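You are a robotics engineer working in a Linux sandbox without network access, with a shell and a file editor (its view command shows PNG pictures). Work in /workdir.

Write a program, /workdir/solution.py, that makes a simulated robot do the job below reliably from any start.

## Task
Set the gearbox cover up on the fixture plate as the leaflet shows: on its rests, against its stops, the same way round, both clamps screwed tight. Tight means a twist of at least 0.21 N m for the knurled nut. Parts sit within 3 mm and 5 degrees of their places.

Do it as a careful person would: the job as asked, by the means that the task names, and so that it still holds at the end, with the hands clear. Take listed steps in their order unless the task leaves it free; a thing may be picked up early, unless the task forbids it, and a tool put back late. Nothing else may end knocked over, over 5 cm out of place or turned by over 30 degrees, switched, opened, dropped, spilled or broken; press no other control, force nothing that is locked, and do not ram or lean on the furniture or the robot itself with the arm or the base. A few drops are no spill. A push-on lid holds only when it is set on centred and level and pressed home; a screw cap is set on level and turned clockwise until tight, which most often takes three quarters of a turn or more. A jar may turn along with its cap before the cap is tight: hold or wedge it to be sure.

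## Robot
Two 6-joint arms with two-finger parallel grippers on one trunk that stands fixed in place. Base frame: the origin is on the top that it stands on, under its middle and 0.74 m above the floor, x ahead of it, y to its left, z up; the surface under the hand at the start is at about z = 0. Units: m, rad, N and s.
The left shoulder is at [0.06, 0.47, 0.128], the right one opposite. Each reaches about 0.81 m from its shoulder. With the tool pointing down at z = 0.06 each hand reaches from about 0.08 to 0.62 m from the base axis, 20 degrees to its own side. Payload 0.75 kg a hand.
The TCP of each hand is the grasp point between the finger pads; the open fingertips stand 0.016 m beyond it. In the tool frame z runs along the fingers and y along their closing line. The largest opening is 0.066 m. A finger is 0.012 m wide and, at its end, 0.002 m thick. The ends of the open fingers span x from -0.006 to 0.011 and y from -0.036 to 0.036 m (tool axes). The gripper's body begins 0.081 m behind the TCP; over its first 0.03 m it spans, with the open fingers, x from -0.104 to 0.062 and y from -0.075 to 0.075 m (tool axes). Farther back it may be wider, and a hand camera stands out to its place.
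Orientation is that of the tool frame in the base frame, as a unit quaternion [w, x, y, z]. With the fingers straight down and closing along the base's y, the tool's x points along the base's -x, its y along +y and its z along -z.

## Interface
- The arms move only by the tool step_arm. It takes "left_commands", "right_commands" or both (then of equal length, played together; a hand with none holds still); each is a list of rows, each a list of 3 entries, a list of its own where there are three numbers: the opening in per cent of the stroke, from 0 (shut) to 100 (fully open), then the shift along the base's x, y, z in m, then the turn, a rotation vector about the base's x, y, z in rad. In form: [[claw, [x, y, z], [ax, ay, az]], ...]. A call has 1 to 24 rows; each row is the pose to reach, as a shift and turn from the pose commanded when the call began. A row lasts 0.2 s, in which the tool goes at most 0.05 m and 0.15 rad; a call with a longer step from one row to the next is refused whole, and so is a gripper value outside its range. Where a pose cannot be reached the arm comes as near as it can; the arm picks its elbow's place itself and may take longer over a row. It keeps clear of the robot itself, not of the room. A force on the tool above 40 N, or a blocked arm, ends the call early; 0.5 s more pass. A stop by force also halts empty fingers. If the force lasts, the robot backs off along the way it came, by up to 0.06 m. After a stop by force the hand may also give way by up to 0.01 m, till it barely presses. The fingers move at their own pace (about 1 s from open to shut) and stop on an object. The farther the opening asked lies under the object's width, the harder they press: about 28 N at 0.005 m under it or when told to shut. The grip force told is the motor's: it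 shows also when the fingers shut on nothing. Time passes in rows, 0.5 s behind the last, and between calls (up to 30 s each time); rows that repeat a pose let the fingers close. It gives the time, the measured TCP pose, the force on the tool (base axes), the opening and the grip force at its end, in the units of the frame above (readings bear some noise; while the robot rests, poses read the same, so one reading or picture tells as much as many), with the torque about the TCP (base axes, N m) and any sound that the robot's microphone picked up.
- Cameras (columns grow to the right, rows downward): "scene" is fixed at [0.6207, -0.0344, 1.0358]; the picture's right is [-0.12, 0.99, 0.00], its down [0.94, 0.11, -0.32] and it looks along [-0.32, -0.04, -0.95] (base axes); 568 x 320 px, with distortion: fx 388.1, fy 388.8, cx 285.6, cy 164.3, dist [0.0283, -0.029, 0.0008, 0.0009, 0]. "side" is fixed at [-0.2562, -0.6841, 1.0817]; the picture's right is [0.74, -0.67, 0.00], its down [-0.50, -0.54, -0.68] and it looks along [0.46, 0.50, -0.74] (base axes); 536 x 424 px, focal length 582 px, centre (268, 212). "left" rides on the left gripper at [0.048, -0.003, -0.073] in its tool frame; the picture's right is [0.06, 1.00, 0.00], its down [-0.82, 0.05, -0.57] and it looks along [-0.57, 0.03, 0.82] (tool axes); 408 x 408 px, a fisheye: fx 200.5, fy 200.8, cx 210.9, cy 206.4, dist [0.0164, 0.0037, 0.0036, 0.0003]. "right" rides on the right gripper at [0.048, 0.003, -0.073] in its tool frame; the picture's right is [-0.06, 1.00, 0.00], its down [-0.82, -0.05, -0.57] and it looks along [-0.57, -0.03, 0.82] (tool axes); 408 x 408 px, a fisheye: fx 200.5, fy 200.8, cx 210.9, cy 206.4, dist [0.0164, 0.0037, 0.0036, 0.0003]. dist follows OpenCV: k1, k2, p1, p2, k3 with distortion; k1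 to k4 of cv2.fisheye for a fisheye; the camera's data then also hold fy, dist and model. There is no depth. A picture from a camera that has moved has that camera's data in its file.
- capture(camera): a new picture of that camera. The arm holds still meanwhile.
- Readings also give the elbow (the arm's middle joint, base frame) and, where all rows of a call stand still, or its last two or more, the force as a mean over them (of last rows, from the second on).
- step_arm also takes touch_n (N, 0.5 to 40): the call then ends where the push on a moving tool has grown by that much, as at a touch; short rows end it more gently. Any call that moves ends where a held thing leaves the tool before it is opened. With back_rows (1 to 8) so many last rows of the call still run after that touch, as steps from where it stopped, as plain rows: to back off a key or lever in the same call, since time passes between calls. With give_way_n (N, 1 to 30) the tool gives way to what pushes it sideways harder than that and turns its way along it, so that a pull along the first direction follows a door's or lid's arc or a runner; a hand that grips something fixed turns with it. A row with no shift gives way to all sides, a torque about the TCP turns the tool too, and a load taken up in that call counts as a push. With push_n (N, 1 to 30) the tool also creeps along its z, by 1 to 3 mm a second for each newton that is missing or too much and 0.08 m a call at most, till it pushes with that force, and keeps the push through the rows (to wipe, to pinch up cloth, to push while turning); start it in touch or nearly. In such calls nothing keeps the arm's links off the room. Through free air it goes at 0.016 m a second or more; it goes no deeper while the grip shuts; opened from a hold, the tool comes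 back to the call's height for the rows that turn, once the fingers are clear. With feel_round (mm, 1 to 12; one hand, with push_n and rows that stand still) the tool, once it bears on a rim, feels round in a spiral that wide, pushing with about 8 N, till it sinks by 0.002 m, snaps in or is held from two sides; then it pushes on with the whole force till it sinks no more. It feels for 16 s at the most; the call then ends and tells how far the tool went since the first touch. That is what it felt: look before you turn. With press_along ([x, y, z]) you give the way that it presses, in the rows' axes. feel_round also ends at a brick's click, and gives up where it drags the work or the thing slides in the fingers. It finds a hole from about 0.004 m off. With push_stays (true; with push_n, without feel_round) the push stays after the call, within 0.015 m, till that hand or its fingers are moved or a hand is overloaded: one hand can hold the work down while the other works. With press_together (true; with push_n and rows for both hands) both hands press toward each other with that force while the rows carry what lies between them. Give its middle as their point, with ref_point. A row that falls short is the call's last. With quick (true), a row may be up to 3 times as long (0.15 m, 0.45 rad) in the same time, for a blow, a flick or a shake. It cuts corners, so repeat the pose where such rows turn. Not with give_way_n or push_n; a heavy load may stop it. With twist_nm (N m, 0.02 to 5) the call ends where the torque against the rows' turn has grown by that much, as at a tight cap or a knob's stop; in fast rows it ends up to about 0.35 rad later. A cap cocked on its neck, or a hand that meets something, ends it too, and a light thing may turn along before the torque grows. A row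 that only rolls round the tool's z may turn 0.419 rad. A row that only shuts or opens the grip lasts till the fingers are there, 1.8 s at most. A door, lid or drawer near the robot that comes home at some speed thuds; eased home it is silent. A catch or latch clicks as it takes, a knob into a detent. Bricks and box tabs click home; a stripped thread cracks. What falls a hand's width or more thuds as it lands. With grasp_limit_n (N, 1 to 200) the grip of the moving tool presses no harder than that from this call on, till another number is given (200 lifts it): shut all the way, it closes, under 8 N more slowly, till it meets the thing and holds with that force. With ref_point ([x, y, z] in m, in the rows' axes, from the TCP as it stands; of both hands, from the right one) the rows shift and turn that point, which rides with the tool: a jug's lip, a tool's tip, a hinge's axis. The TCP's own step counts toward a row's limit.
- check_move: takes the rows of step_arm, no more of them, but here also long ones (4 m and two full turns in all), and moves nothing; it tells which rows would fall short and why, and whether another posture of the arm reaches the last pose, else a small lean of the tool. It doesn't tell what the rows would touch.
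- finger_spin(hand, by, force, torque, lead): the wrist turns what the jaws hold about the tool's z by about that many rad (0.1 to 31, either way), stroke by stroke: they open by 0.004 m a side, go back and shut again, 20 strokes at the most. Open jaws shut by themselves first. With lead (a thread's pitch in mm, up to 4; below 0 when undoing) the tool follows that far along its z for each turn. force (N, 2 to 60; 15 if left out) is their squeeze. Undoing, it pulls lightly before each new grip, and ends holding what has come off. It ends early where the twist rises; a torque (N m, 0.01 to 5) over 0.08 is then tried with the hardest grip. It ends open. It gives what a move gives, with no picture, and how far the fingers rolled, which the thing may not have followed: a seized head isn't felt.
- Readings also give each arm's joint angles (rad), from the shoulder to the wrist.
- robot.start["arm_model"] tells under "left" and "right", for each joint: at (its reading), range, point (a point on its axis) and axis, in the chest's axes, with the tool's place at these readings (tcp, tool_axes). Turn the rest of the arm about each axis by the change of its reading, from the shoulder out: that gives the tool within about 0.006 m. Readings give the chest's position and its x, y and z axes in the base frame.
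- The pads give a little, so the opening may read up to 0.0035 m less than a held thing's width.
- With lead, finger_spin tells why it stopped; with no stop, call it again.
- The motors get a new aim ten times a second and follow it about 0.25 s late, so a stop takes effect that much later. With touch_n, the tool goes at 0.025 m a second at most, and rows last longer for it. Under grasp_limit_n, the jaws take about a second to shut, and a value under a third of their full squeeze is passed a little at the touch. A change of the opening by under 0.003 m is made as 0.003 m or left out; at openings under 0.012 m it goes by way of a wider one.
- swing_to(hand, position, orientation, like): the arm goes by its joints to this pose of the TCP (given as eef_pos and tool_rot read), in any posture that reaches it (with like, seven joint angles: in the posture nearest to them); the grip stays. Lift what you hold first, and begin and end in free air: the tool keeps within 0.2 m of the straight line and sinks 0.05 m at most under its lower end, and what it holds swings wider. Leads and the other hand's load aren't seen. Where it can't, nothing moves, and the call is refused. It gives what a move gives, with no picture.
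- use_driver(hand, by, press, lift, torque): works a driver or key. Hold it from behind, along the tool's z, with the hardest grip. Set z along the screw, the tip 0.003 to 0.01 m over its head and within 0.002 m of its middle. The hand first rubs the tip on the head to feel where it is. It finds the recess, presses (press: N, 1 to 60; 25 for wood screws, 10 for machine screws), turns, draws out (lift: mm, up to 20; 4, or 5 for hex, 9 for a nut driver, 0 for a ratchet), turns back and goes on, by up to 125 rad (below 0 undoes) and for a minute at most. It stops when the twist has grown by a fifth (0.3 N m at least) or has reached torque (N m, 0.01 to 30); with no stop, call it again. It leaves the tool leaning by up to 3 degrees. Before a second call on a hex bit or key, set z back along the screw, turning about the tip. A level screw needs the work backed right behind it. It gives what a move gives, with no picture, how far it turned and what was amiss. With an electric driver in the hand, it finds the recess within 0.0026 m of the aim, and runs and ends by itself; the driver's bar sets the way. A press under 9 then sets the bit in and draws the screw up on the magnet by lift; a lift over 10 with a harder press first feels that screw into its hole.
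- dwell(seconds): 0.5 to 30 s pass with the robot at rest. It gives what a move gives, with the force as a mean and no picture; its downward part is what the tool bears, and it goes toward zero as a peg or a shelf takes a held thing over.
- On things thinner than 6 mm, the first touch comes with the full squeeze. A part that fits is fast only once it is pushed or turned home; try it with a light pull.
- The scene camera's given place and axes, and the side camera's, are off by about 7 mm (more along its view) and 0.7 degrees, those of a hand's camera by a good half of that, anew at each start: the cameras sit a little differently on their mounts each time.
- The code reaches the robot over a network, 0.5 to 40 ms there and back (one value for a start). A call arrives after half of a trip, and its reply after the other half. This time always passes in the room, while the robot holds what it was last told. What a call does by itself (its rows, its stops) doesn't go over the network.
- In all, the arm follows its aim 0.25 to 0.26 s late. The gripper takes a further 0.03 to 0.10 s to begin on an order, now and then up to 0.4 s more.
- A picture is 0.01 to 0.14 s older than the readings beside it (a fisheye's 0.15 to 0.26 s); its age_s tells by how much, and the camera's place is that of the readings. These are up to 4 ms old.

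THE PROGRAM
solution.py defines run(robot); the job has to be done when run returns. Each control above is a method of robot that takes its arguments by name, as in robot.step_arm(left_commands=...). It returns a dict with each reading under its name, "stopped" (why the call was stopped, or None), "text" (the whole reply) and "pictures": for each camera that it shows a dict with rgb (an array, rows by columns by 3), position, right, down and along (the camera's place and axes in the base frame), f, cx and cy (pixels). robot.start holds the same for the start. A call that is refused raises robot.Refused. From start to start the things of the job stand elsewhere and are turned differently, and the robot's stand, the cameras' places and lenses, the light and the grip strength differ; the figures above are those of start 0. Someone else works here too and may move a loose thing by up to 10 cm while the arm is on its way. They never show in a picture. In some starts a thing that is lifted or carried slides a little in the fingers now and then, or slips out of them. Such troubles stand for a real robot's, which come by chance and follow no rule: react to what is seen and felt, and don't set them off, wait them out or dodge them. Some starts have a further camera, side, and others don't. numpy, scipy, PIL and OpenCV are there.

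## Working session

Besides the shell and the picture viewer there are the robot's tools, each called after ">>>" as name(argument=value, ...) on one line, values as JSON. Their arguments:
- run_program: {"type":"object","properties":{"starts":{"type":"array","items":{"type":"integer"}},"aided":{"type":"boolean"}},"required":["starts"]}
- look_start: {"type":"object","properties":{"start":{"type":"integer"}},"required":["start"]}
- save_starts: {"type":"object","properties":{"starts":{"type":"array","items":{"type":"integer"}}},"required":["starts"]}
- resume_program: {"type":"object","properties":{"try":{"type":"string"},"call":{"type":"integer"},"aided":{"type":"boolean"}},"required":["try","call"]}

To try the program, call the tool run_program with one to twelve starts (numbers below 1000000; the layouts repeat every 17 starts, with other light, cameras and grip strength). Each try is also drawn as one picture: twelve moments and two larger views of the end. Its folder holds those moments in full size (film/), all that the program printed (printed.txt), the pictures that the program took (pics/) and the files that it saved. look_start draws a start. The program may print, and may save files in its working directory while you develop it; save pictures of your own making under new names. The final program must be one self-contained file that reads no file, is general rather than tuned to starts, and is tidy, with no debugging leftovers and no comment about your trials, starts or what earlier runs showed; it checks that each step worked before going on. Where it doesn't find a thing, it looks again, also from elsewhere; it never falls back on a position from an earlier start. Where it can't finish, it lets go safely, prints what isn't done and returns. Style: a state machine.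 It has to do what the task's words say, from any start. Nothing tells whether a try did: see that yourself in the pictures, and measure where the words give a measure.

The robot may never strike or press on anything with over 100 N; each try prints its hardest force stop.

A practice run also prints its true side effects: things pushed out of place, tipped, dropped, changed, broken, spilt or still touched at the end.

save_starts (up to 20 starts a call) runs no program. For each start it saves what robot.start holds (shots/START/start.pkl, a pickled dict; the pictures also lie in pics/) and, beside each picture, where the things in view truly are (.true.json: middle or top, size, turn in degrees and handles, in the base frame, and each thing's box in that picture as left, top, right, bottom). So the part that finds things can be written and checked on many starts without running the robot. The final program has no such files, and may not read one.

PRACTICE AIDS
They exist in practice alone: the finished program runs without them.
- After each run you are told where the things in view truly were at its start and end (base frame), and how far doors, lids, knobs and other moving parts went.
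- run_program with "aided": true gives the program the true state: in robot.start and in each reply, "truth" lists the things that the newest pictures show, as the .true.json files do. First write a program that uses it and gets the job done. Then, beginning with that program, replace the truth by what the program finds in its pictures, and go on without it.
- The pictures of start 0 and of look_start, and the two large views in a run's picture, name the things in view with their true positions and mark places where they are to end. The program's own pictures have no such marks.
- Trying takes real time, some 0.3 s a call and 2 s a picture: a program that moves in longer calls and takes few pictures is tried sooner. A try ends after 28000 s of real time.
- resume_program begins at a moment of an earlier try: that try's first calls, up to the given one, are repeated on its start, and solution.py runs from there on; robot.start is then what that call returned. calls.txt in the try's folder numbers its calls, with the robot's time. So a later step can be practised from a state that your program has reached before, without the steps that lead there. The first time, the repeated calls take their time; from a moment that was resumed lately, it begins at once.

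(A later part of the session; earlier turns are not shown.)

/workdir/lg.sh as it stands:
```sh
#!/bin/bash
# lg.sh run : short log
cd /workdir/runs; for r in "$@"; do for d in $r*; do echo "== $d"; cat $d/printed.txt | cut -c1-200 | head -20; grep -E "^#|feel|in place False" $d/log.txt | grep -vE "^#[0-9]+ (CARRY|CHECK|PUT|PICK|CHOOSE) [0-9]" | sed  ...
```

>>> run_program(starts=[15,1], aided=true)

```text
start 15: the program ran to its end; ended at 810 s after 301 calls; force stops 0; side effects: none; picture: runs/020_start15/film.png
truly, at the start (base frame, m): fixture plate middle [0.342, -0.09, 0.054], turned -90.0 degrees; rest button middle [0.328, 0.213, 0.025], turned 76.0 degrees; rest button middle [0.41, 0.16, 0.025], turned -136.0 degrees; rest button middle [0.497, 0.238, 0.025], turned 122.0 degrees; stop post middle [0.455, -0.057, 0.033], turned 6.0 degrees; stop post middle [0.381, 0.244, 0.033], turned 140.0 degrees; stop post middle [0.42, 0.257, 0.033], turned 161.0 degrees; cast gearbox cover middle [0.472, 0.14, 0.025], turned 93.0 degrees; heel clamp middle [0.43, -0.28, 0.041], turned -90.0 degrees; heel clamp middle [0.43, -0.36, 0.041], turned -90.0 degrees; knurled nut middle [0.325, -0.375, 0.02], turned -104.0 degrees; knurled nut middle [0.385, -0.427, 0.02], turned -126.0 degrees; measuring fixture kit board middle [0.372, -0.09, 0.012], turned -90.0 degrees; red banana plug middle [0.252, 0.295, 0.006], turned -90.0 degrees; red test lead middle [0.406, 0.315, 0.003]; red banana plug middle [0.252, 0.335, 0.006], turned -90.0 degrees
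truly, at the end (base frame, m): fixture plate middle [0.342, -0.09, 0.054], turned -90.0 degrees; rest button middle [0.329, -0.04, 0.037], turned -177.0 degrees; rest button middle [0.348, 0.196, 0.02], turned -118.0 degrees; rest button middle [0.28, 0.01, 0.037], turned 91.0 degrees; stop post middle [0.455, -0.057, 0.033], turned 6.0 degrees; stop post middle [0.381, 0.244, 0.033], turned 140.0 degrees; stop post middle [0.42, 0.257, 0.033], turned 161.0 degrees; cast gearbox cover middle [0.472, 0.14, 0.025], turned 93.0 degrees; heel clamp middle [0.43, -0.28, 0.041], turned -90.0 degrees; heel clamp middle [0.43, -0.36, 0.041], turned -90.0 degrees; knurled nut middle [0.325, -0.375, 0.02], turned -104.0 degrees; knurled nut middle [0.385, -0.427, 0.02], turned -126.0 degrees; measuring fixture kit board middle [0.372, -0.09, 0.012], turned -90.0 degrees; black banana plug middle [0.252, -0.475, 0.006], turned -90.0 degrees; black banana plug middle [0.252, -0.515, 0.006], turned -90.0 degrees; clamp holder middle [0.432, -0.32, 0.036], turned -90.0 degrees
PICK: the right arm cannot follow a planned way
PICK: the fingers missed the rest
PICK: the fingers missed the rest
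PICK: the fingers missed the rest

start 1: the program ran to its end; ended at 1014 s after 339 calls; force stops 0; side effects: none; picture: runs/020_start1/film.png
truly, at the start (base frame, m): fixture plate middle [0.342, -0.04, 0.054], turned -90.0 degrees; rest button middle [0.378, 0.213, 0.02], turned -22.0 degrees; rest button middle [0.327, 0.19, 0.026], turned -90.0 degrees; rest button middle [0.327, 0.16, 0.025], turned -76.0 degrees; stop post middle [0.457, -0.033, 0.033], turned 34.0 degrees; stop post middle [0.342, 0.233, 0.033], turned 41.0 degrees; stop post middle [0.404, 0.307, 0.033], turned 70.0 degrees; cast gearbox cover middle [0.472, 0.19, 0.025], turned 93.0 degrees; heel clamp middle [0.43, -0.23, 0.041], turned -90.0 degrees; heel clamp middle [0.43, -0.31, 0.041], turned -90.0 degrees; knurled nut middle [0.322, -0.32, 0.02], turned -11.0 degrees; knurled nut middle [0.392, -0.379, 0.02], turned -27.0 degrees; measuring fixture kit board middle [0.372, -0.04, 0.012], turned -90.0 degrees; red banana plug middle [0.252, 0.345, 0.006], turned -90.0 degrees; red banana plug middle [0.252, 0.385, 0.006], turned -90.0 degrees; red test lead middle [0.406, 0.365, 0.003]
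truly, at the end (base frame, m): fixture plate middle [0.342, -0.04, 0.054], turned -90.0 degrees; rest button middle [0.33, -0.09, 0.037], turned 55.0 degrees; rest button middle [0.329, 0.01, 0.037], turned -45.0 degrees; rest button middle [0.349, 0.126, 0.02], turned -97.0 degrees; stop post middle [0.457, -0.033, 0.033], turned 34.0 degrees; stop post middle [0.342, 0.233, 0.033], turned 41.0 degrees; stop post middle [0.404, 0.307, 0.033], turned 70.0 degrees; cast gearbox cover middle [0.472, 0.19, 0.025], turned 93.0 degrees; heel clamp middle [0.43, -0.23, 0.041], turned -90.0 degrees; heel clamp middle [0.43, -0.31, 0.041], turned -90.0 degrees; knurled nut middle [0.322, -0.32, 0.02], turned -11.0 degrees; knurled nut middle [0.392, -0.379, 0.02], turned -27.0 degrees; measuring fixture kit board middle [0.372, -0.04, 0.012], turned -90.0 degrees; black banana plug middle [0.252, -0.425, 0.006], turned -90.0 degrees; black banana plug middle [0.252, -0.465, 0.006], turned -90.0 degrees; green banana plug middle [0.252, -0.51, 0.006], turned -90.0 degrees
HAND_OVER: the left arm was stopped: stopped in row 6 (left hand): the held thing left the tool; the commanded pose is now the measured one
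INSPECT: no hand can take the rest as it lies
INSPECT: no hand can take the rest as it lies
INSPECT: no hand can take the rest as it lies
```

```bash
cd /workdir; ./lg.sh 020
```

```text
== 020_start1
HAND_OVER: the left arm was stopped: stopped in row 6 (left hand): the held thing left the tool; the commanded pose is now the measured one
INSPECT: no hand can take the rest as it lies
INSPECT: no hand can take the rest as it lies
INSPECT: no hand can take the rest as it lies
#0 CALIBRATE t=110 [1.8, 1.6, 0.0, 0.0, 0.0, 0.3]
#51 SURVEY t=168 cover(473,195,20 t0 s0.64) clamp(432,-225,58 t0 s0.75) clamp(433,-305,58 t0 s0.71) stop(342,236,37 t0 s0.81) stop
    #83 in place False 0.78 [-3.2, 179.9, -11.4] tilt 0.0 
#75 INSPECT t=218 rest at C3 <- rest(328,193,30 t0 s0.78) L0>L0 site 0.1 err[0.4, -0.1, -0.4] t0/0
    #109 in place False 0.42 [-0.3, -0.2, 0.0] tilt 0.1 
#113 INSPECT t=296 rest at C7 <- rest(328,163,30 t0 s0.82) L0>L0 stage[281.7, -11.6, 42.0] 2.1 err[-45.7, 39.0, 5.2] t0/90
#119 INSPECT t=350 rest at C7 <- rest(334,30,51 t0 s0.62) R8>R8 site 3.0 err[3.5, 17.3, 10.0] t0/0
    #138 in place False 0.56 [44.7, 298.7, -22.2] tilt 89.1 
#129 INSPECT t=404 rest at C7 <- rest(376,212,19 t89 s0.56) L105>R0 site 2.8 err[-0.1, 0.3, -0.3] t89/90
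#151 HAND_OVER t=504 
    #181+2 feel_round 
    #197 in place False 0.52 [22.1, 162.2, -22.3] tilt 86.6 
#189 INSPECT t=566 rest at D5 <- rest(378,126,19 t87 s0.52) L105>R0 site 3.1 err[-0.1, -0.2, -0.5] t87/90
#214 HAND_OVER SETBACK t=631 
#216 RECOVER t=644 
#222 SURVEY t=727 cover(473,194,21 t0 s0.75) clamp(433,-225,58 t0 s0.78) clamp(433,-305,58 t0 s0.64) stop(404,311,38 t0 s0.81) sto
    #261 in place False 0.53 [-2.0, 165.8, -22.0] tilt 92.0 
#255 INSPECT SETBACK t=769 rest at D5 <- rest(354,129,20 t92 s0.53) None err[-0.1, 0.3, 0.2] t92/90
#261 RECOVER t=786 
#265 SURVEY t=846 cover(473,194,21 t0 s0.65) clamp(434,-224,58 t0 s0.63) clamp(435,-305,58 t0 s0.43) stop(343,235,37 t0 s0.90) sto
    #300 in place False 0.65 [-1.2, 165.9, -21.5] tilt 86.2 
#293 INSPECT SETBACK t=890 rest at D5 <- rest(355,129,20 t86 s0.65) None err[0.2, 0.4, 0.2] t86/90
#300 RECOVER t=909 
#303 SURVEY t=970 cover(473,194,20 t0 s0.70) clamp(435,-305,57 t0 s0.71) clamp(434,-224,58 t0 s0.63) stop(459,-28,38 t0 s0.81) sto
    #339 in place False 0.54 [-2.0, 166.1, -21.6] tilt 93.0 
#332 INSPECT SETBACK t=1014 rest at D5 <- rest(354,129,20 t93 s0.54) None err[-0.2, 0.1, 0.7] t93/90
== 020_start15
PICK: the right arm cannot follow a planned way
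PICK: the fingers missed the rest
PICK: the fingers missed the rest
PICK: the fingers missed the rest
#0 CALIBRATE t=98 [1.2, 0.7, 0.0, 0.0, 0.0, 0.4]
#48 SURVEY t=156 cover(470,143,21 t0 s0.57) clamp(432,-276,58 t0 s0.70) clamp(433,-356,58 t0 s0.58) stop(379,247,38 t0 s0.81) stop
#74 INSPECT t=207 rest at C3 <- rest(409,163,29 t0 s0.68) L16>L16 site 2.0 err[61.1, -36.0, 5.0] t0/90
    #89 in place False 0.75 [-4.0, 252.2, -12.1] tilt 0.0 
#82 INSPECT t=229 rest at C3 <- rest(326,215,29 t0 s0.75) L16>L16 site 2.0 err[-0.9, -0.8, -0.1] t0/0
    #121 in place False 0.79 [164.7, 379.3, -12.5] tilt 0.0 
#115 INSPECT t=286 rest at C7 <- rest(495,241,29 t0 s0.79) L0>L0 stage[280.2, 12.2, 42.0] 2.1 err[-0.9, -0.2, -0.5] t0/0
#142 PICK SETBACK t=336 
#144 RECOVER t=341 
#146 SURVEY t=422 cover(471,142,20 t0 s0.65) clamp(433,-275,58 t0 s0.68) clamp(434,-356,58 t0 s0.66) stop(455,-53,38 t0 s0.75) sto
    #185 in place False 0.53 [-51.2, 149.0, -0.0] tilt 180.0 
#178 INSPECT t=468 rest at C7 <- rest(280,11,41 t180 s0.53) L180>R0 site 2.6 err[-0.5, -0.6, 10.0] t180/0
#185 PICK SETBACK t=497 
#195 RECOVER t=510 
#201 SURVEY t=572 cover(471,143,21 t0 s0.66) clamp(433,-356,58 t0 s0.49) clamp(365,288,37 t0 s0.48) stop(379,246,38 t0 s0.88) stop
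    #236 in place False 0.55 [-51.2, 148.2, 0.1] tilt 180.0 
#229 INSPECT t=615 rest at C7 <- rest(280,11,42 t180 s0.55) L180>R0 site 2.6 err[-0.4, -1.3, 10.1] t180/0
#236 PICK SETBACK t=654 
#248 RECOVER t=668 
#254 SURVEY t=730 cover(471,143,21 t0 s0.68) clamp(433,-356,58 t0 s0.76) clamp(432,-276,58 t0 s0.69) stop(418,259,38 t0 s0.85) sto
    #290 in place False 0.53 [-51.4, 148.2, -0.0] tilt 180.0 
#283 INSPECT t=776 rest at C7 <- rest(280,11,41 t180 s0.53) L180>R0 site 2.6 err[-0.8, -1.3, 10.0] t180/0
#290 PICK SETBACK t=810 
```

```bash
cd /workdir && ls && wc -l src/*.py && cat mk.sh lg.sh && ls runs | tail -8
```

```text
__pycache__
build.py
dev
ed.py
lg.sh
mk.sh
pics
runs
sheet.py
shots
solution.py
src
start0
up.py
v
  183 src/a_base.py
  249 src/b_arm.py
  101 src/c_view.py
  140 src/d_plate.py
   78 src/e_parts.py
  167 src/f_match.py
  259 src/g_world.py
  186 src/h_plan.py
  527 src/i_job.py
 1890 total
#!/bin/bash
# mk.sh [python lines...] : dev build with options
cd /workdir; printf '%s\n' "$@" > dev/opt.py; python build.py dev/base.py dev/j.py dev/opt.py; python -m py_compile solution.py; rm -rf __pycache__/solution*
#!/bin/bash
# lg.sh run : short log
cd /workdir/runs; for r in "$@"; do for d in $r*; do echo "== $d"; cat $d/printed.txt | cut -c1-200 | head -20; grep -E "^#|feel|in place False" $d/log.txt | grep -vE "^#[0-9]+ (CARRY|CHECK|PUT|PICK|CHOOSE) [0-9]" | sed -E 's/ [0-9]+s cpu//' | cut -c1-${W:-130}; done; done
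014_start7
015_start7
016_start7
017_start7
018_start7
019_start7
020_start1
020_start15
```

```bash
cd /workdir && cat src/a_base.py src/b_arm.py
```

```text
"""Set the gearbox cover up on the fixture plate: rests, stops, cover, clamps, nuts.

The program is a state machine (class Job). It first calibrates both arms and their cameras on the
plate's grid of holes. From then on it looks, chooses the first step of the leaflet that is still
open, fetches a part for it, fits the part and checks the result.

Lengths are in metres, angles in radians, and a pose is a 4 x 4 matrix in the base frame.
"""
import itertools
import math
from dataclasses import dataclass, field
from enum import Enum, auto
from functools import cache, cached_property

import cv2
import numpy as np
from scipy.optimize import least_squares
from scipy.spatial import cKDTree

# ----------------------------------------------------------------------------------------------
# Geometry
# ----------------------------------------------------------------------------------------------

MM = 0.001
DEG = math.pi / 180
EX, EY, EZ = np.eye(3)
inv = np.linalg.inv
norm = np.linalg.norm


def unit(vector):
    return vector / (norm(vector, axis=-1, keepdims=True) + 1e-12)


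def shift(*offset):
    """The pose that shifts by a vector, or by x, y and z."""
    pose = np.eye(4)
    pose[:3, 3] = np.ravel(offset)
    return pose


def turn(vector):
    """The pose that turns about the origin by a rotation vector."""
    pose = np.eye(4)
    pose[:3, :3] = cv2.Rodrigues(np.array(vector, float))[0]
    return pose


def turn_vector(pose):
    return cv2.Rodrigues(pose[:3, :3])[0].ravel()


def twist(vector):
    """The pose for six numbers: a shift and a rotation vector."""
    return shift(vector[:3]) @ turn(vector[3:])


def untwist(pose):
    return np.r_[pose[:3, 3], turn_vector(pose)]


def difference(start, end):
    """The shift and the turn, along the base's axes, that lead from one pose to another."""
    return np.r_[end[:3, 3] - start[:3, 3], turn_vector(end @ inv(start))]


def displaced(pose, change):
    """The inverse of difference."""
    return shift(pose[:3, 3] + change[:3]) @ turn(change[3:]) @ shift(-pose[:3, 3]) @ pose


def carried(pose, points):
    """Points given in a pose's own frame, in the frame that the pose is given in."""
    return np.asarray(points) @ pose[:3, :3].T + pose[:3, 3]


def axes_pose(x, y, z, position):
    left, _, right = np.linalg.svd(np.column_stack([x, y, z]))
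    pose = shift(position)
    pose[:3, :3] = left @ right
    return pose


def along_axis(axis, position):
    """A pose with the given z axis, for round things."""
    axis = unit(np.asarray(axis, float))
    side = unit(np.cross(EZ, axis)) if abs(axis[2]) < 0.95 else unit(np.cross(axis, EX))
    return axes_pose(np.cross(side, axis), side, axis, position)


def angle_between(first, second):
    return math.acos(np.clip(unit(first) @ unit(second), -1, 1))


def heading(pose):
    return math.atan2(pose[1, 0], pose[0, 0])


def levelled(pose, height):
    return shift(pose[0, 3], pose[1, 3], height) @ turn(EZ * heading(pose))


def gauss_newton(residual, size, rounds=3):
    """The small vector that minimises a nearly linear residual."""
    vector = np.zeros(size)
    for _ in range(rounds):
        value = residual(vector)
        slope = np.column_stack([(residual(vector + 3e-5 * e) - value) / 3e-5 for e in np.eye(size)])
        vector = vector - np.linalg.solve(slope.T @ slope + 1e-6 * np.eye(size), slope.T @ value)
    return vector


@dataclass
class Solid:
    """A box, or a cylinder along its z, given by its middle and its half sizes."""
    pose: np.ndarray
    half: np.ndarray
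    round: bool = False

    def placed(self, pose):
        return Solid(pose @ self.pose, self.half, self.round)

    def distance(self, points):
        """Signed distance of points from the surface."""
        local = np.abs((points - self.pose[:3, 3]) @ self.pose[:3, :3])
        if self.round:
            over = np.stack([np.hypot(local[..., 0], local[..., 1]), local[..., 2]], -1) - self.half[1:]
        else:
            over = local - self.half
        return norm(np.maximum(over, 0), axis=-1) + np.minimum(over.max(-1), 0)

    def edges(self, eye, spacing):
        """Points on the edges and outlines that face an eye, and the edges' directions there."""
        eye, half, lines, points, tangents = carried(inv(self.pose), eye), self.half, [], [], []
        if self.round:
            around = np.linspace(0, 2 * math.pi, max(10, round(2 * math.pi * half[0] / spacing)), endpoint=False)
            radial = np.column_stack([np.cos(around), np.sin(around), 0 * around])
            for end in (1, -1) if half[2] else (1,):
                shown = radial[(radial @ eye > half[0]) | (end * eye[2] > half[2]) | (half[2] == 0)]
                points.append(shown * half[0] + end * half[2] * EZ)
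                tangents.append(shown[:, [1, 0, 2]] * [-1, 1, 0])
            if norm(eye[:2]) > half[0]:
                bearings = math.atan2(eye[1], eye[0]) + math.acos(half[0] / norm(eye[:2])) * np.array([1, -1])
                lines = [(2, half[0] * np.array([math.cos(b), math.sin(b), 0])) for b in bearings]
        else:
            for axis, signs in itertools.product(range(3), itertools.product((1, -1), repeat=2)):
                corner = np.insert(signs, axis, 0)
                if (corner * eye > half).any():
                    lines.append((axis, corner * half))
        for axis, middle in lines:
            steps = np.linspace(-1, 1, round(2 * half[axis] / spacing) + 2)[1:-1, None]
            points.append(middle + steps * half[axis] * np.eye(3)[axis])
            tangents.append(np.ones_like(steps) * np.eye(3)[axis])
        return carried(self.pose, np.vstack(points)), np.vstack(tangents) @ self.pose[:3, :3].T

    def skin(self, spacing):
        """Points all over the surface."""
        ticks = [np.linspace(-h, h, math.ceil(2 * h / spacing) + 1) for h in self.half]
        if self.round:
            around = np.linspace(0, 2 * math.pi, math.ceil(2 * math.pi * self.half[0] / spacing) + 4)
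            points = [(self.half[0] * math.cos(a), self.half[0] * math.sin(a), z)
                      for a in around for z in ticks[2]]
        else:
            points = [p for p in itertools.product(*ticks) if np.isclose(np.abs(p), self.half).any()]
        return carried(self.pose, points)


def box(x, y, z):
    """A box from its ranges in millimetres."""
    ranges = np.array([x, y, z]) * MM
    return Solid(shift(ranges.mean(1)), np.ptp(ranges, axis=1) / 2)


def cylinder(diameter, z, at=(0, 0)):
    """An upright cylinder from its diameter, its range of z and its place, in millimetres."""
    half = np.array([diameter, diameter, z[1] - z[0]]) * MM / 2
    return Solid(shift(np.array([*at, np.mean(z)]) * MM), half, True)


class Setback(Exception):
    """A step did not work out; the job recovers and tries again."""


# ----------------------------------------------------------------------------------------------
# Arms
# ----------------------------------------------------------------------------------------------

SHOULDER = np.array([0.06, 0.47, 0.1282])
ELBOW_OFFSET, LINK, HAND_LENGTH = 0.05955, 0.3, 0.1998
JOINT_LOW = np.array([-3.0, -1.7, 0.45, -3.0, 0.25, -3.0])
JOINT_HIGH = np.array([3.0, 1.17, 3.0, 3.0, 2.14, 3.0])
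LEVER = np.array([0.5, 0.5, 0.35, 0.2, 0.2, 0.05])  # about how far a joint moves the fingers per radian
STROKE = 0.066
# Typical errors of the joint readings, of the place of an arm's foot, and of its camera's mount.
BUILD_ERRORS = np.r_[np.array([0.5, 0.5, 0.5, 3, 3, 3]) * DEG,
                     np.array([7, 7, 2]) * MM, [0.5 * DEG] * 3, np.array([4, 4, 6]) * MM, [0.5 * DEG] * 3]

# Sections of a finger in the tool frame, in millimetres: z, lowest x, highest x, thickness.
FINGER = np.array([[16.5, -2.5, 7, 2], [0, -7.5, 11, 7], [-40, -20, 22, 20], [-57, -25, 27, 29],
                   [-81, -25, 27, 29]]) * MM
HAND_BODY = [box((-30, 32), (-75, 75), (-111, -81)), box((-104, -30), (-23, 23), (-135, -88)),
             box((32, 62), (-16, 16), (-105, -73)), cylinder(90, (-240, -111))]
BODY_POINTS = np.vstack([solid.skin(12 * MM) for solid in HAND_BODY])


def within_limits(joints):
    return bool((joints > JOINT_LOW).all() and (joints < JOINT_HIGH).all())


def finger_sections(opening, side, depths):
    """The four corners of one finger (side is 1 or -1) at each of some values of the tool's z."""
    low, high, thick = (np.interp(-depths, -FINGER[:, 0], FINGER[:, k]) for k in (1, 2, 3))
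    corners = [(x, side * (opening / 2 + y), depths) for x in (low, high) for y in (0 * thick, thick)]
    return np.array(corners).transpose(2, 0, 1)


@cache
def finger_points(opening):
    depths = np.r_[16.5:-20:-4, -20:-82:-8] * MM
    corners = np.vstack([finger_sections(opening, side, depths) for side in (1, -1)])
    return np.vstack([corners, (corners + corners[:, [2, 3, 0, 1]]) / 2,
                      (corners + corners[:, [1, 0, 3, 2]]) / 2]).reshape(-1, 3)


def quaternion_pose(quaternion, position):
    w, vector = quaternion[0], np.array(quaternion[1:])
    return shift(position) @ turn(unit(vector) * 2 * math.atan2(norm(vector), w))


def pose_quaternion(pose):
    vector = turn_vector(pose)
    return [math.cos(norm(vector) / 2), *(unit(vector) * math.sin(norm(vector) / 2)).tolist()]


class Link:
    """The connection to the robot, with the latest readings of both arms."""

    def __init__(self, robot):
        self.robot = robot
        self.readings = robot.start

    def call(self, control, **arguments):
        try:
            self.readings = getattr(self.robot, control)(**arguments)
        except self.robot.Refused as refusal:
            raise Setback(f"{control} was refused: {refusal}") from refusal
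        return self.readings


class Arm:
    """One arm. Its poses are true ones: the readings are corrected by the calibration, which gives
    an offset for each joint, the true place of the arm's foot, and the camera's mount.

    Friction makes each joint trail its aim by an amount that depends on the way it turns. The arm
    keeps learning these amounts and lets the aims lead by them.
    """

    def __init__(self, link, name):
        self.link, self.name = link, name
        self.side = 1 if name == "left" else -1
        self.shoulder = SHOULDER * [1, self.side, 1]
        self.nominal_mount = inv(self.read_pose()) @ picture_pose(link.robot.start["pictures"][name])
        self.adjust(np.zeros(len(BUILD_ERRORS)))
        self.lead = np.array([[3.5, -4, 3, 6, 6, 6], [-3.5, -35, -11, -6, -6, -6]]) * 1e-3
        self.cast = np.zeros(2, np.float32)   # the tint that the camera gives to grey things
        self.aim = None
        self.opening = STROKE

    # Kinematics

    def adjust(self, calibration):
        """Take a calibration, given in multiples of the typical errors."""
        errors = calibration * BUILD_ERRORS
        self.offset = errors[:6]
        self.foot = shift(self.shoulder) @ twist(errors[6:12]) @ shift(-self.shoulder)
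        self.mount = self.nominal_mount @ twist(errors[12:])

    def nominal_pose(self, joints):
        swivel = turn(EZ * joints[0])
        forearm = swivel @ turn(EY * (joints[1] + joints[2]))
        elbow = carried(swivel @ turn(EY * joints[1]), [ELBOW_OFFSET, 0, LINK])
        wrist = turn(EZ * joints[3]) @ turn(EY * joints[4]) @ turn(EZ * joints[5])
        return shift(self.shoulder + elbow) @ forearm @ shift(EZ * LINK) @ wrist @ shift(EZ * HAND_LENGTH)

    def nominal_joints(self, pose):
        x, y, z = pose[:3, 3] - pose[:3, 2] * HAND_LENGTH - self.shoulder
        upper, slant = math.hypot(ELBOW_OFFSET, LINK), math.atan2(ELBOW_OFFSET, LINK)
        bend = math.acos(min(1.0, (x * x + y * y + z * z - upper ** 2 - LINK ** 2) / (2 * upper * LINK)))
        swivel = math.atan2(y, x)
        lean = (math.atan2(math.hypot(x, y), z) - slant
                - math.atan2(LINK * math.sin(bend), upper + LINK * math.cos(bend)))
        wrist = (turn(EZ * swivel) @ turn(EY * (lean + bend + slant))).T @ pose
        return np.array([swivel, lean, bend + slant, math.atan2(wrist[1, 2], wrist[0, 2]),
                         math.acos(np.clip(wrist[2, 2], -1, 1)), math.atan2(wrist[2, 1], -wrist[2, 0])])

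    def forward(self, joints):
        return self.foot @ self.nominal_pose(joints + self.offset)

    def inverse(self, pose):
        return self.nominal_joints(inv(self.foot) @ pose) - self.offset

    def strain(self, pose):
        """0 for an easy posture, 1 or more near the limits, infinite out of reach."""
        joints = self.inverse(pose)
        if not within_limits(joints):
            return math.inf
        near = [(1.15 - joints[2]) / 0.45, (abs(joints[3]) - 1.8) / 0.9, (abs(joints[5]) - 2.4) / 0.4,
                (0.9 - joints[4]) / 0.5, (joints[4] - 1.9) / 0.2, (joints[1] - 0.95) / 0.2]
        return float((np.maximum(near, 0) ** 2).sum())

    def line(self, start, end, spacing=20 * MM):
        """Joint values along a straight way, or None where the arm cannot follow it."""
        change = difference(start, end)
        count = max(1, math.ceil(max(norm(change[:3]), norm(change[3:]) * 0.25) / spacing))
        path = np.array([self.inverse(displaced(start, change * k / count)) for k in range(count + 1)])
        smooth = np.abs(np.diff(path, axis=0)).max() < 0.6
        return list(path[1:]) if smooth and all(map(within_limits, path[1:])) else None

    # Readings

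    def reading(self, name):
        return self.link.readings[f"{self.name}_{name}"]

    def read_pose(self):
        return quaternion_pose(self.reading("tool_rot"), self.reading("eef_pos"))

    @property
    def joints(self):
        return self.nominal_joints(self.read_pose())

    @property
    def pose(self):
        return self.forward(self.joints)

    @property
    def width(self):
        return self.reading("width")

    def look(self):
        picture = self.link.robot.capture(camera=self.name)["pictures"][self.name]
        return View(picture, self)

    # Motion

    def send(self, changes, **options):
        """One call with a row for each change of the commanded pose. Tells of a stop."""
        claw = float(np.clip(100 * self.opening / STROKE, 0, 100))
        rows = [[claw, change[:3].tolist(), change[3:].tolist()] for change in changes]
        stopped = self.link.call("step_arm", **{f"{self.name}_commands": rows}, **options)["stopped"]
        self.aim = self.read_pose() if stopped else displaced(self.aim, changes[-1])
        return stopped

    def play(self, aims, **options):
        """Run through commanded poses, in as many rows and calls as that takes. Tells of a stop."""
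        poses, last = [], self.aim
        for aim in aims:
            change = difference(last, aim)
            count = max(1, math.ceil(max(norm(change[:3]) / 0.045, norm(change[3:]) / 0.14)))
            poses += [displaced(last, change * (k + 1) / count) for k in range(count)]
            last = aim
        while poses:
            changes = [difference(self.aim, pose) for pose in poses[:24]]
            count = next((k for k, change in enumerate(changes) if norm(change[3:]) > 2.5), len(changes))
            if self.send(changes[:count], **options):
                return self.link.readings["stopped"]
            poses = poses[count:]
        return None

    def follow(self, path, learn=True, **options):
        """Go through joint values, with the aims leading against friction. Tells of a stop."""
        at, aim = self.joints, self.nominal_joints(self.aim)
        way, aims = np.zeros(6), []
        for joints in path:
            moves = np.abs(joints - at) * LEVER > 0.25 * MM
            way = np.where(moves, np.sign(joints - at), way)
            at = np.where(moves, joints, at)
            aim = np.where(moves, at + np.where(way > 0, *self.lead), aim)
            aims.append(self.nominal_pose(aim))
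        stopped = self.play(aims + aims[-1:], **options)
        if learn and not stopped:
            found = aim - self.joints
            for row, sign in enumerate((1, -1)):
                change = np.clip(found - self.lead[row], -0.008, 0.008)
                self.lead[row] += 0.6 * change * (way == sign)
        return stopped

    def go(self, path, **options):
        if path is None:
            raise Setback(f"the {self.name} arm cannot follow a planned way")
        stopped = self.follow(path, **options)
        if stopped:
            raise Setback(f"the {self.name} arm was stopped: {stopped}")

    def move(self, pose, spacing=20 * MM, **options):
        self.go(self.line(self.pose, pose, spacing), **options)

    def settle(self, pose, tolerance=0.5 * MM, spacing=10 * MM):
        """Move to a pose in free air, and correct till the fingers are there."""
        for _ in range(5):
            self.move(pose, spacing)
            miss = difference(self.pose, pose)
            if norm(miss[:3] * [1, 1, 0.6]) < tolerance:
                break
        return miss

    def grip(self, opening, **options):
        """Set the fingers' opening and wait till they are there."""
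        self.opening = opening
        return self.play([self.aim] * 3, **options)

    def relax(self):
        """Command the pose that the arm has, so that it presses on nothing and its aim is known."""
        self.aim = self.nominal_pose(self.joints + self.lead.mean(0))
        self.link.call("swing_to", hand=self.name, position=self.aim[:3, 3].tolist(),
                       orientation=pose_quaternion(self.aim), like=list(self.reading("joint angles")))

    def roll(self, angle, pace, **options):
        """Turn the last joint alone to an angle, by a pace per row. Tells of a stop."""
        while abs(angle - self.nominal_joints(self.aim)[5]) > 0.01:
            left = angle - self.nominal_joints(self.aim)[5]
            count = math.ceil(abs(left) / pace)
            turns = np.outer(np.linspace(0, left, count + 1)[1:25], self.aim[:3, 2])
            if self.send([np.r_[0, 0, 0, vector] for vector in turns], **options):
                return self.link.readings["stopped"]
        return None

    def feel_round(self):
        """Press the load down and feel round for the hole that it bears beside."""
        self.send([np.zeros(6)] * 3, push_n=7, feel_round=4, press_along=[0, 0, -1])
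        self.relax()
```

```bash
cd /workdir && cat src/c_view.py src/d_plate.py src/e_parts.py
```

```text
# ----------------------------------------------------------------------------------------------
# Pictures
# ----------------------------------------------------------------------------------------------

def picture_pose(picture):
    return axes_pose(picture["right"], picture["down"], picture["along"], picture["position"])


def sample(image, pixels):
    """Bilinear samples of an image at an array of pixel positions; 0 outside it."""
    flat = pixels.reshape(-1, pixels.shape[-2], 2).astype(np.float32)
    return cv2.remap(image, flat, None, cv2.INTER_LINEAR).reshape(pixels.shape[:-1] + image.shape[2:])


def grid(x_range, y_range, spacing, height=0.0):
    x, y = np.meshgrid(np.arange(*x_range, spacing), np.arange(*y_range, spacing))
    return np.stack([x, y, np.full_like(x, height)], -1)


class View:
    """A picture of a hand's fisheye camera, and where it was taken from."""

    def __init__(self, picture, arm):
        self.rgb = picture["rgb"].astype(np.float32)
        self.gray = self.rgb.mean(2)
        self.focal = np.array([picture["f"], picture["fy"]])
        self.centre = np.array([picture["cx"], picture["cy"]])
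        self.warp = np.r_[picture["dist"][::-1], 1.0]
        self.joints = arm.joints
        self.tool = arm.forward(self.joints)
        self.pose = self.tool @ arm.mount
        self.free = self.unhidden(arm.width + (1.5 if arm.opening else 6) * MM)
        logs = np.log(self.rgb + 12)
        self.tint = logs[..., [0, 2]] - logs[..., 1:2] - arm.cast
        self.tone = np.dstack([self.gray, self.rgb[..., [0, 2]] - self.rgb[..., 1:2]])
        self.level = cv2.GaussianBlur(self.gray, (0, 0), 4) + 25

    @cached_property
    def edges(self):
        """The structure tensor of brightness and colour: its entries xx, xy and yy."""
        soft = cv2.GaussianBlur(self.tone, (0, 0), 0.6)
        across, down = (cv2.Scharr(soft, cv2.CV_32F, dx, 1 - dx) / (32 * self.level[..., None]) for dx in (1, 0))
        return np.dstack([(across * across).sum(2), (across * down).sum(2), (down * down).sum(2)])

    @cached_property
    def colours(self):
        """For each material, how much each pixel looks like it, from 0 to 1."""
        def ramp(values, none, full):
            return np.clip((values - none) / (full - none), 0, 1).astype(np.float32)

        red, blue = self.tint[..., 0], self.tint[..., 1]
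        lit = ramp(self.gray, 25, 45)
        return {"red": ramp(red, 0.35, 0.65),
                "brass": ramp(blue, -0.28, -0.5) * ramp(blue, -1.1, -0.85) * ramp(np.abs(red - 0.2), 0.35, 0.2) * lit,
                "grey": ramp(np.hypot(red, blue), 0.2, 0.07) * lit,
                "steel": ramp(np.hypot(red, blue), 0.3, 0.12) * ramp(self.gray, 75, 110),
                "blue": ramp(red, -0.15, -0.33) * ramp(blue, 0.05, 0.2),
                "wood": ramp(blue, -0.05, -0.13) * ramp(red, 0.35, 0.25) * lit}

    def unhidden(self, opening):
        """1 where the picture shows the room rather than the hand itself or the lens's rim."""
        free = np.zeros(self.gray.shape, np.uint8)
        cv2.circle(free, tuple(self.centre.astype(int).tolist()), 222, 1, -1)
        free[round(self.centre[1] + 0.9 * self.focal[1]):] = 0
        free[:2] = free[-2:] = free[:, :2] = free[:, -2:] = 0
        for side in (1, -1):
            sections = finger_sections(opening, side, np.linspace(16.5, -76, 16) * MM)
            corners = self.project(carried(self.tool, sections))
            for pair in zip(corners, corners[1:]):
                cv2.fillConvexPoly(free, cv2.convexHull(np.vstack(pair).round().astype(np.int32)), 0)
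        return free.astype(np.float32)

    def pixels(self, local):
        """Pixel positions of points in the camera's frame."""
        across = np.hypot(local[..., 0], local[..., 1]) + 1e-12
        angle = np.minimum(np.arctan2(across, local[..., 2]), 1.7)
        scale = angle * np.polyval(self.warp, angle * angle) / across
        return local[..., :2] * scale[..., None] * self.focal + self.centre

    def project(self, points):
        return self.pixels((points - self.pose[:3, 3]) @ self.pose[:3, :3])

    def local_rays(self, pixels):
        plane = (np.asarray(pixels, float) - self.centre) / self.focal
        angle = radius = norm(plane, axis=-1, keepdims=True) + 1e-12
        for _ in range(5):
            angle = radius / np.polyval(self.warp, angle * angle)
        return np.concatenate([plane * np.sin(angle) / radius, np.cos(angle)], -1)

    def rays(self, pixels):
        return self.local_rays(pixels) @ self.pose[:3, :3].T

    def ground(self, pixels, height):
        """Where the rays through some pixels meet a level plane."""
        rays = self.rays(pixels)
        return self.pose[:3, 3] + rays * (self.pose[2, 3] - height) / np.maximum(-rays[..., 2:], 1e-3)

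    def shows(self, points):
        return sample(self.free, self.project(np.atleast_2d(points))) > 0.99


# ----------------------------------------------------------------------------------------------
# The fixture plate. Its frame lies in the middle of its top; x runs from column 1 to 9, y from
# row A to F.
# ----------------------------------------------------------------------------------------------

PITCH = 25 * MM
BOARD_TOP, PLATE_TOP = 12 * MM, 34 * MM
PLATE_HALF = np.array([122, 84]) * MM
REST_HOLES, STOP_HOLES, STUD_HOLES = ("C3", "C7", "D5"), ("D2", "E3", "E7"), ("B3", "B7")
HOLE_NAMES = [row + column for row in "ABCDEF" for column in "123456789"]


def hole(name):
    return np.array([int(name[1]) - 5, "ABCDEF".index(name[0]) - 2.5, 0]) * PITCH


HOLES = np.array([hole(name) for name in HOLE_NAMES])
LETTERING = np.array([(x, -75 * MM, 0) for x in HOLES[:9, 0]] + [(-112 * MM, y, 0) for y in HOLES[::9, 1]])
LETTER_PATCH = grid((-3 * MM, 3.1 * MM), (-3 * MM, 3.1 * MM), MM).reshape(-1, 3)
RIM = np.array([(x, side * PLATE_HALF[1], 0, 0, side, 0) for x in np.linspace(-0.115, 0.115, 24) for side in (1, -1)]
               + [(side * PLATE_HALF[0], y, 0, side, 0, 0) for y in np.linspace(-0.078, 0.078, 16) for side in (1, -1)])
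# How far a pose of the plate may move to make up for one pixel: before and after the calibration.
LOOSELY = np.r_[[60 * MM] * 3, [10 * DEG] * 3]
CLOSELY = np.r_[10 * MM, 10 * MM, 1.5 * MM, 0.5 * DEG, 0.5 * DEG, 2 * DEG]


@dataclass
class PlateSighting:
    pose: np.ndarray    # as seen from the view's pose; it may be a little out of level
    holes: np.ndarray   # the holes that were measured, in the plate's frame
    pixels: np.ndarray  # and where they are in the picture


def fit_points(view, start, points, pixels, slack=LOOSELY):
    """The pose that brings points onto their pixels, and the remaining errors."""
    pose, weights = start, np.ones((len(points), 1))
    for _ in range(3):
        def residual(change):
            trial = pose @ twist(change)
            return np.r_[((view.project(carried(trial, points)) - pixels) * weights).ravel(),
                         untwist(inv(start) @ trial) / slack]
        pose = pose @ twist(gauss_newton(residual, 6, 1))
        errors = norm(view.project(carried(pose, points)) - pixels, axis=1)
        weights = 1 / np.hypot(1, errors[:, None] / max(0.5, np.median(errors)))
    return pose, errors


def hole_lattice(view, near):
    """A pose on the lattice of holes around a point, and the lattice points that show a hole."""
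    ground = grid((near[0] - 0.22, near[0] + 0.22), (near[1] - 0.22, near[1] + 0.22), MM, PLATE_TOP)
    pixels = view.project(ground)
    top = cv2.GaussianBlur(sample(view.gray, pixels), (0, 0), 1.3)
    ring = cv2.circle(np.zeros((17, 17), np.uint8), (8, 8), 8, 1)
    low, high = cv2.erode(top, ring), cv2.dilate(top, ring)
    spots = ((top == cv2.erode(top, np.ones((13, 13)))) & (top < 0.85 * low) & (high < 1.5 * low) & (low < 180)
             & (sample(view.free, pixels) > 0.99))
    points, pixels = ground[spots], pixels[spots]
    steps = points[:, None] - points
    neighbours = np.abs(norm(steps, axis=2) - PITCH) < 4 * MM
    if neighbours.sum() < 12:
        return None
    bearing = np.arctan2(steps[..., 1], steps[..., 0])
    yaw = np.angle(np.exp(4j * bearing[neighbours]).sum()) / 4
    square = neighbours & (np.cos(4 * (bearing - yaw)) > 0.8)
    seed = np.argmax(square.sum(1) + 0.2 * square @ square.sum(1) - norm(points - view.pose[:3, 3], axis=1))
    pose = shift(points[seed]) @ turn(EZ * yaw)
    for radius, tolerance in ((40, 4), (60, 4), (85, 4), (120, 4), (250, 2.5), (250, 2.5)):
        eye, rays = carried(inv(pose), view.pose[:3, 3]), view.rays(pixels) @ pose[:3, :3]
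        hits = eye - rays * eye[2] / rays[:, 2:]
        nodes = np.round(hits / PITCH) * PITCH
        good = (norm(hits - nodes, axis=1) < tolerance * MM) & (norm(nodes, axis=1) < radius * MM)
        if good.sum() < 4:
            return None
        pose, _ = fit_points(view, pose, nodes[good], pixels[good])
    return pose, nodes[good]


def plate_doubts(view, pose, shade):
    """How much in a view speaks against the plate's rim and white lettering being at a pose."""
    def probe(points):
        pixels = view.project(carried(pose, points))
        return sample(view.gray, pixels) / shade, sample(view.free, pixels) > 0.99

    def plate_like(points):
        level, shown = probe(points)
        return (level > 0.6) & (level < 1.4), shown

    inside, shown_inside = plate_like(RIM[:, :3] - 3 * MM * RIM[:, 3:])
    outside, shown_outside = plate_like(RIM[:, :3] + 12 * MM * RIM[:, 3:])
    marks, shown = probe(LETTERING[:, None] + LETTER_PATCH)
    lettered = marks.max(1) > 1.25 * marks.min(1)
    return ((shown_inside & ~inside).sum() + 0.6 * (shown_outside & outside).sum()
            + np.where(lettered, -1, 2)[shown.all(1)].sum())


def measure_plate(view, pose, slack=LOOSELY, fewest=8):
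    """Refine a pose of the plate on the centres of its holes."""
    patch = grid((-8 * MM, 8.1 * MM), (-8 * MM, 8.1 * MM), 0.5 * MM).reshape(-1, 3)
    radius = norm(patch, axis=1)
    for _ in range(2):
        pixels = view.project(carried(pose, HOLES[:, None] + patch))
        shade = sample(view.gray, pixels)
        ring = shade[:, (radius > 6 * MM) & (radius < 8 * MM)]
        low, level, high = np.percentile(ring, (5, 50, 95), axis=1)
        darkest = shade[:, radius < 3 * MM].min(1)
        dark = np.clip((level[:, None] - shade) / (level - darkest + 2)[:, None] * 2 - 0.5, 0, 1) * (radius < 5.5 * MM)
        facing = unit(view.pose[:3, 3] - carried(pose, HOLES)) @ pose[:3, 2]
        good = ((high - low < 0.3 * level) & (darkest < 0.7 * level) & (dark.sum(1) > 32) & (dark.sum(1) < 200)
                & (facing > 0.45) & (sample(view.free, pixels).min(1) > 0.99))
        if good.sum() < fewest:
            return None
        centres = HOLES[good] + dark[good] @ patch / dark[good].sum(1, keepdims=True)
        holes, pixels = HOLES[good] - 0.7 * MM * EZ, view.project(carried(pose, centres))
        pose, errors = fit_points(view, pose, holes, pixels, slack)
    good = errors < 1.0
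    return PlateSighting(pose, holes[good], pixels[good]) if good.sum() >= max(fewest, 0.75 * len(good)) else None


def find_plate(view, expected=None):
    """Find the plate in a view. An expected pose is favoured where the view leaves doubt."""
    near = view.ground(view.centre, PLATE_TOP) if expected is None else expected[:3, 3]
    lattice = hole_lattice(view, near)
    if lattice is None:
        return None
    origin, nodes = lattice
    shade = np.median(sample(view.gray, view.project(carried(origin, nodes + 7 * MM * EX))))
    readings = []
    for quarter, seed in itertools.product(range(4), HOLES):
        layout = turn(EZ * quarter * math.pi / 2) @ shift(-seed)
        strays = (np.abs(carried(inv(layout), nodes)[:, :2]) > PLATE_HALF - 10 * MM).any(1).sum()
        if strays <= 2 + 0.1 * len(nodes):
            pose = origin @ layout
            familiar = expected is not None and norm(difference(expected, pose) * [1, 1, 0, 0, 0, 0.1]) < 6 * MM
            readings.append((plate_doubts(view, pose, shade) + 3 * strays - 15 * familiar, pose))
    readings.sort(key=lambda reading: reading[0])
    if not readings or (len(readings) > 1 and readings[0][0] > readings[1][0] - 8):
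        return None
    return measure_plate(view, readings[0][1])


# ----------------------------------------------------------------------------------------------
# The things on the table. Each part's z points up when it is fitted. A pin's frame lies under its
# head, that of all else in the underside; cover and clamps are fitted with the plate's axes.
# ----------------------------------------------------------------------------------------------

@dataclass(eq=False)
class Kind:
    name: str
    colour: str
    solids: list                                # the main body comes first
    marks: list = field(default_factory=list)   # further edges that show: holes and spots
    spacing: float = 2.5 * MM                   # of the points in its outline
    count: int = 1
    entry: float = 0.0                          # how high over its seat it meets what guides it there

    @cached_property
    def skin(self):
        return np.vstack([solid.skin(2 * self.spacing) for solid in self.solids])

    @property
    def round(self):
        return self.solids[0].round

    @property
    def middle(self):
        return self.solids[0].pose[:3, 3]


def circle(diameter, z, at=(0, 0)):
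    return cylinder(diameter, (z, z), at)


PEG = 10 * MM
REST = Kind("rest", "brass", [cylinder(15.5, (0, 16)), cylinder(6, (-10, 0))], count=3, entry=PEG)
STOP = Kind("stop", "red", [cylinder(18.2, (0, 32)), cylinder(6, (-10, 0))], count=3, entry=PEG)
COVER = Kind("cover", "grey", [box((-64.7, 64.7), (-27, 27), (0, 18)), cylinder(31, (18, 26), at=(17, 0))],
             [circle(19, 26, at=(17, 0))] + [circle(6, 18, at=(x, y)) for x in (-58.5, 58.5) for y in (-21, 21)],
             spacing=4 * MM, entry=45 * MM)
CLAMP = Kind("clamp", "blue", [box((-9, 9), (-29.5, 26), (34, 42)), box((-9, 9), (-29.5, -20), (0, 34))],
             [circle(9, 42)], spacing=3 * MM, count=2, entry=27 * MM)
NUT = Kind("nut", "steel", [cylinder(27.2, (5, 15)), cylinder(14, (0, 5))], [circle(9, 15), circle(9, 0)],
           count=2, entry=19 * MM)
PART_KINDS = (COVER, CLAMP, STOP, REST, NUT)   # the easiest to recognise come first

BOARD = Kind("board", "wood", [box((-160, 160), (-350, 350), (0, 12))]
             + [cylinder(18, (12, 23), at=(x, y)) for x in (-45, 20) for y in (175, 230, 285)], spacing=8 * MM)
HOLDER = Kind("clamp holder", "grey", [box((-40, 40), (-65, 65), (0, 8))]
              + [cylinder(6, (8, 48), at=(0, y)) for y in (-40, 40)]
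              + [box((12, 26), (y - 9, y + 9), (8, 42)) for y in (-40, 40)], spacing=5 * MM)
LEAFLET_LEAN = turn(EY * 28 * DEG)
LEAFLET = Kind("leaflet", "grey", [box((0, 1), (-210, 210), (0, 292)).placed(LEAFLET_LEAN)], spacing=10 * MM)
PLATE = Kind("plate", "grey", [box((-122, 122), (-84, 84), (-22, 0))]
             + [cylinder(7, (0, 61), hole(name)[:2] / MM) for name in STUD_HOLES])


@dataclass(eq=False)
class Thing:
    kind: Kind
    pose: np.ndarray
    score: float = 0.0        # how well it matched the pictures
    confirmed: bool = False   # by a look from close by

    @property
    def middle(self):
        return carried(self.pose, self.kind.middle)

    @property
    def tilt(self):
        return angle_between(self.pose[:3, 2], EZ)

    @property
    def solids(self):
        return [solid.placed(self.pose) for solid in self.kind.solids]

    def overlaps(self, other):
        return min(self.solids[0].distance(other.middle), other.solids[0].distance(self.middle)) < 3 * MM
```

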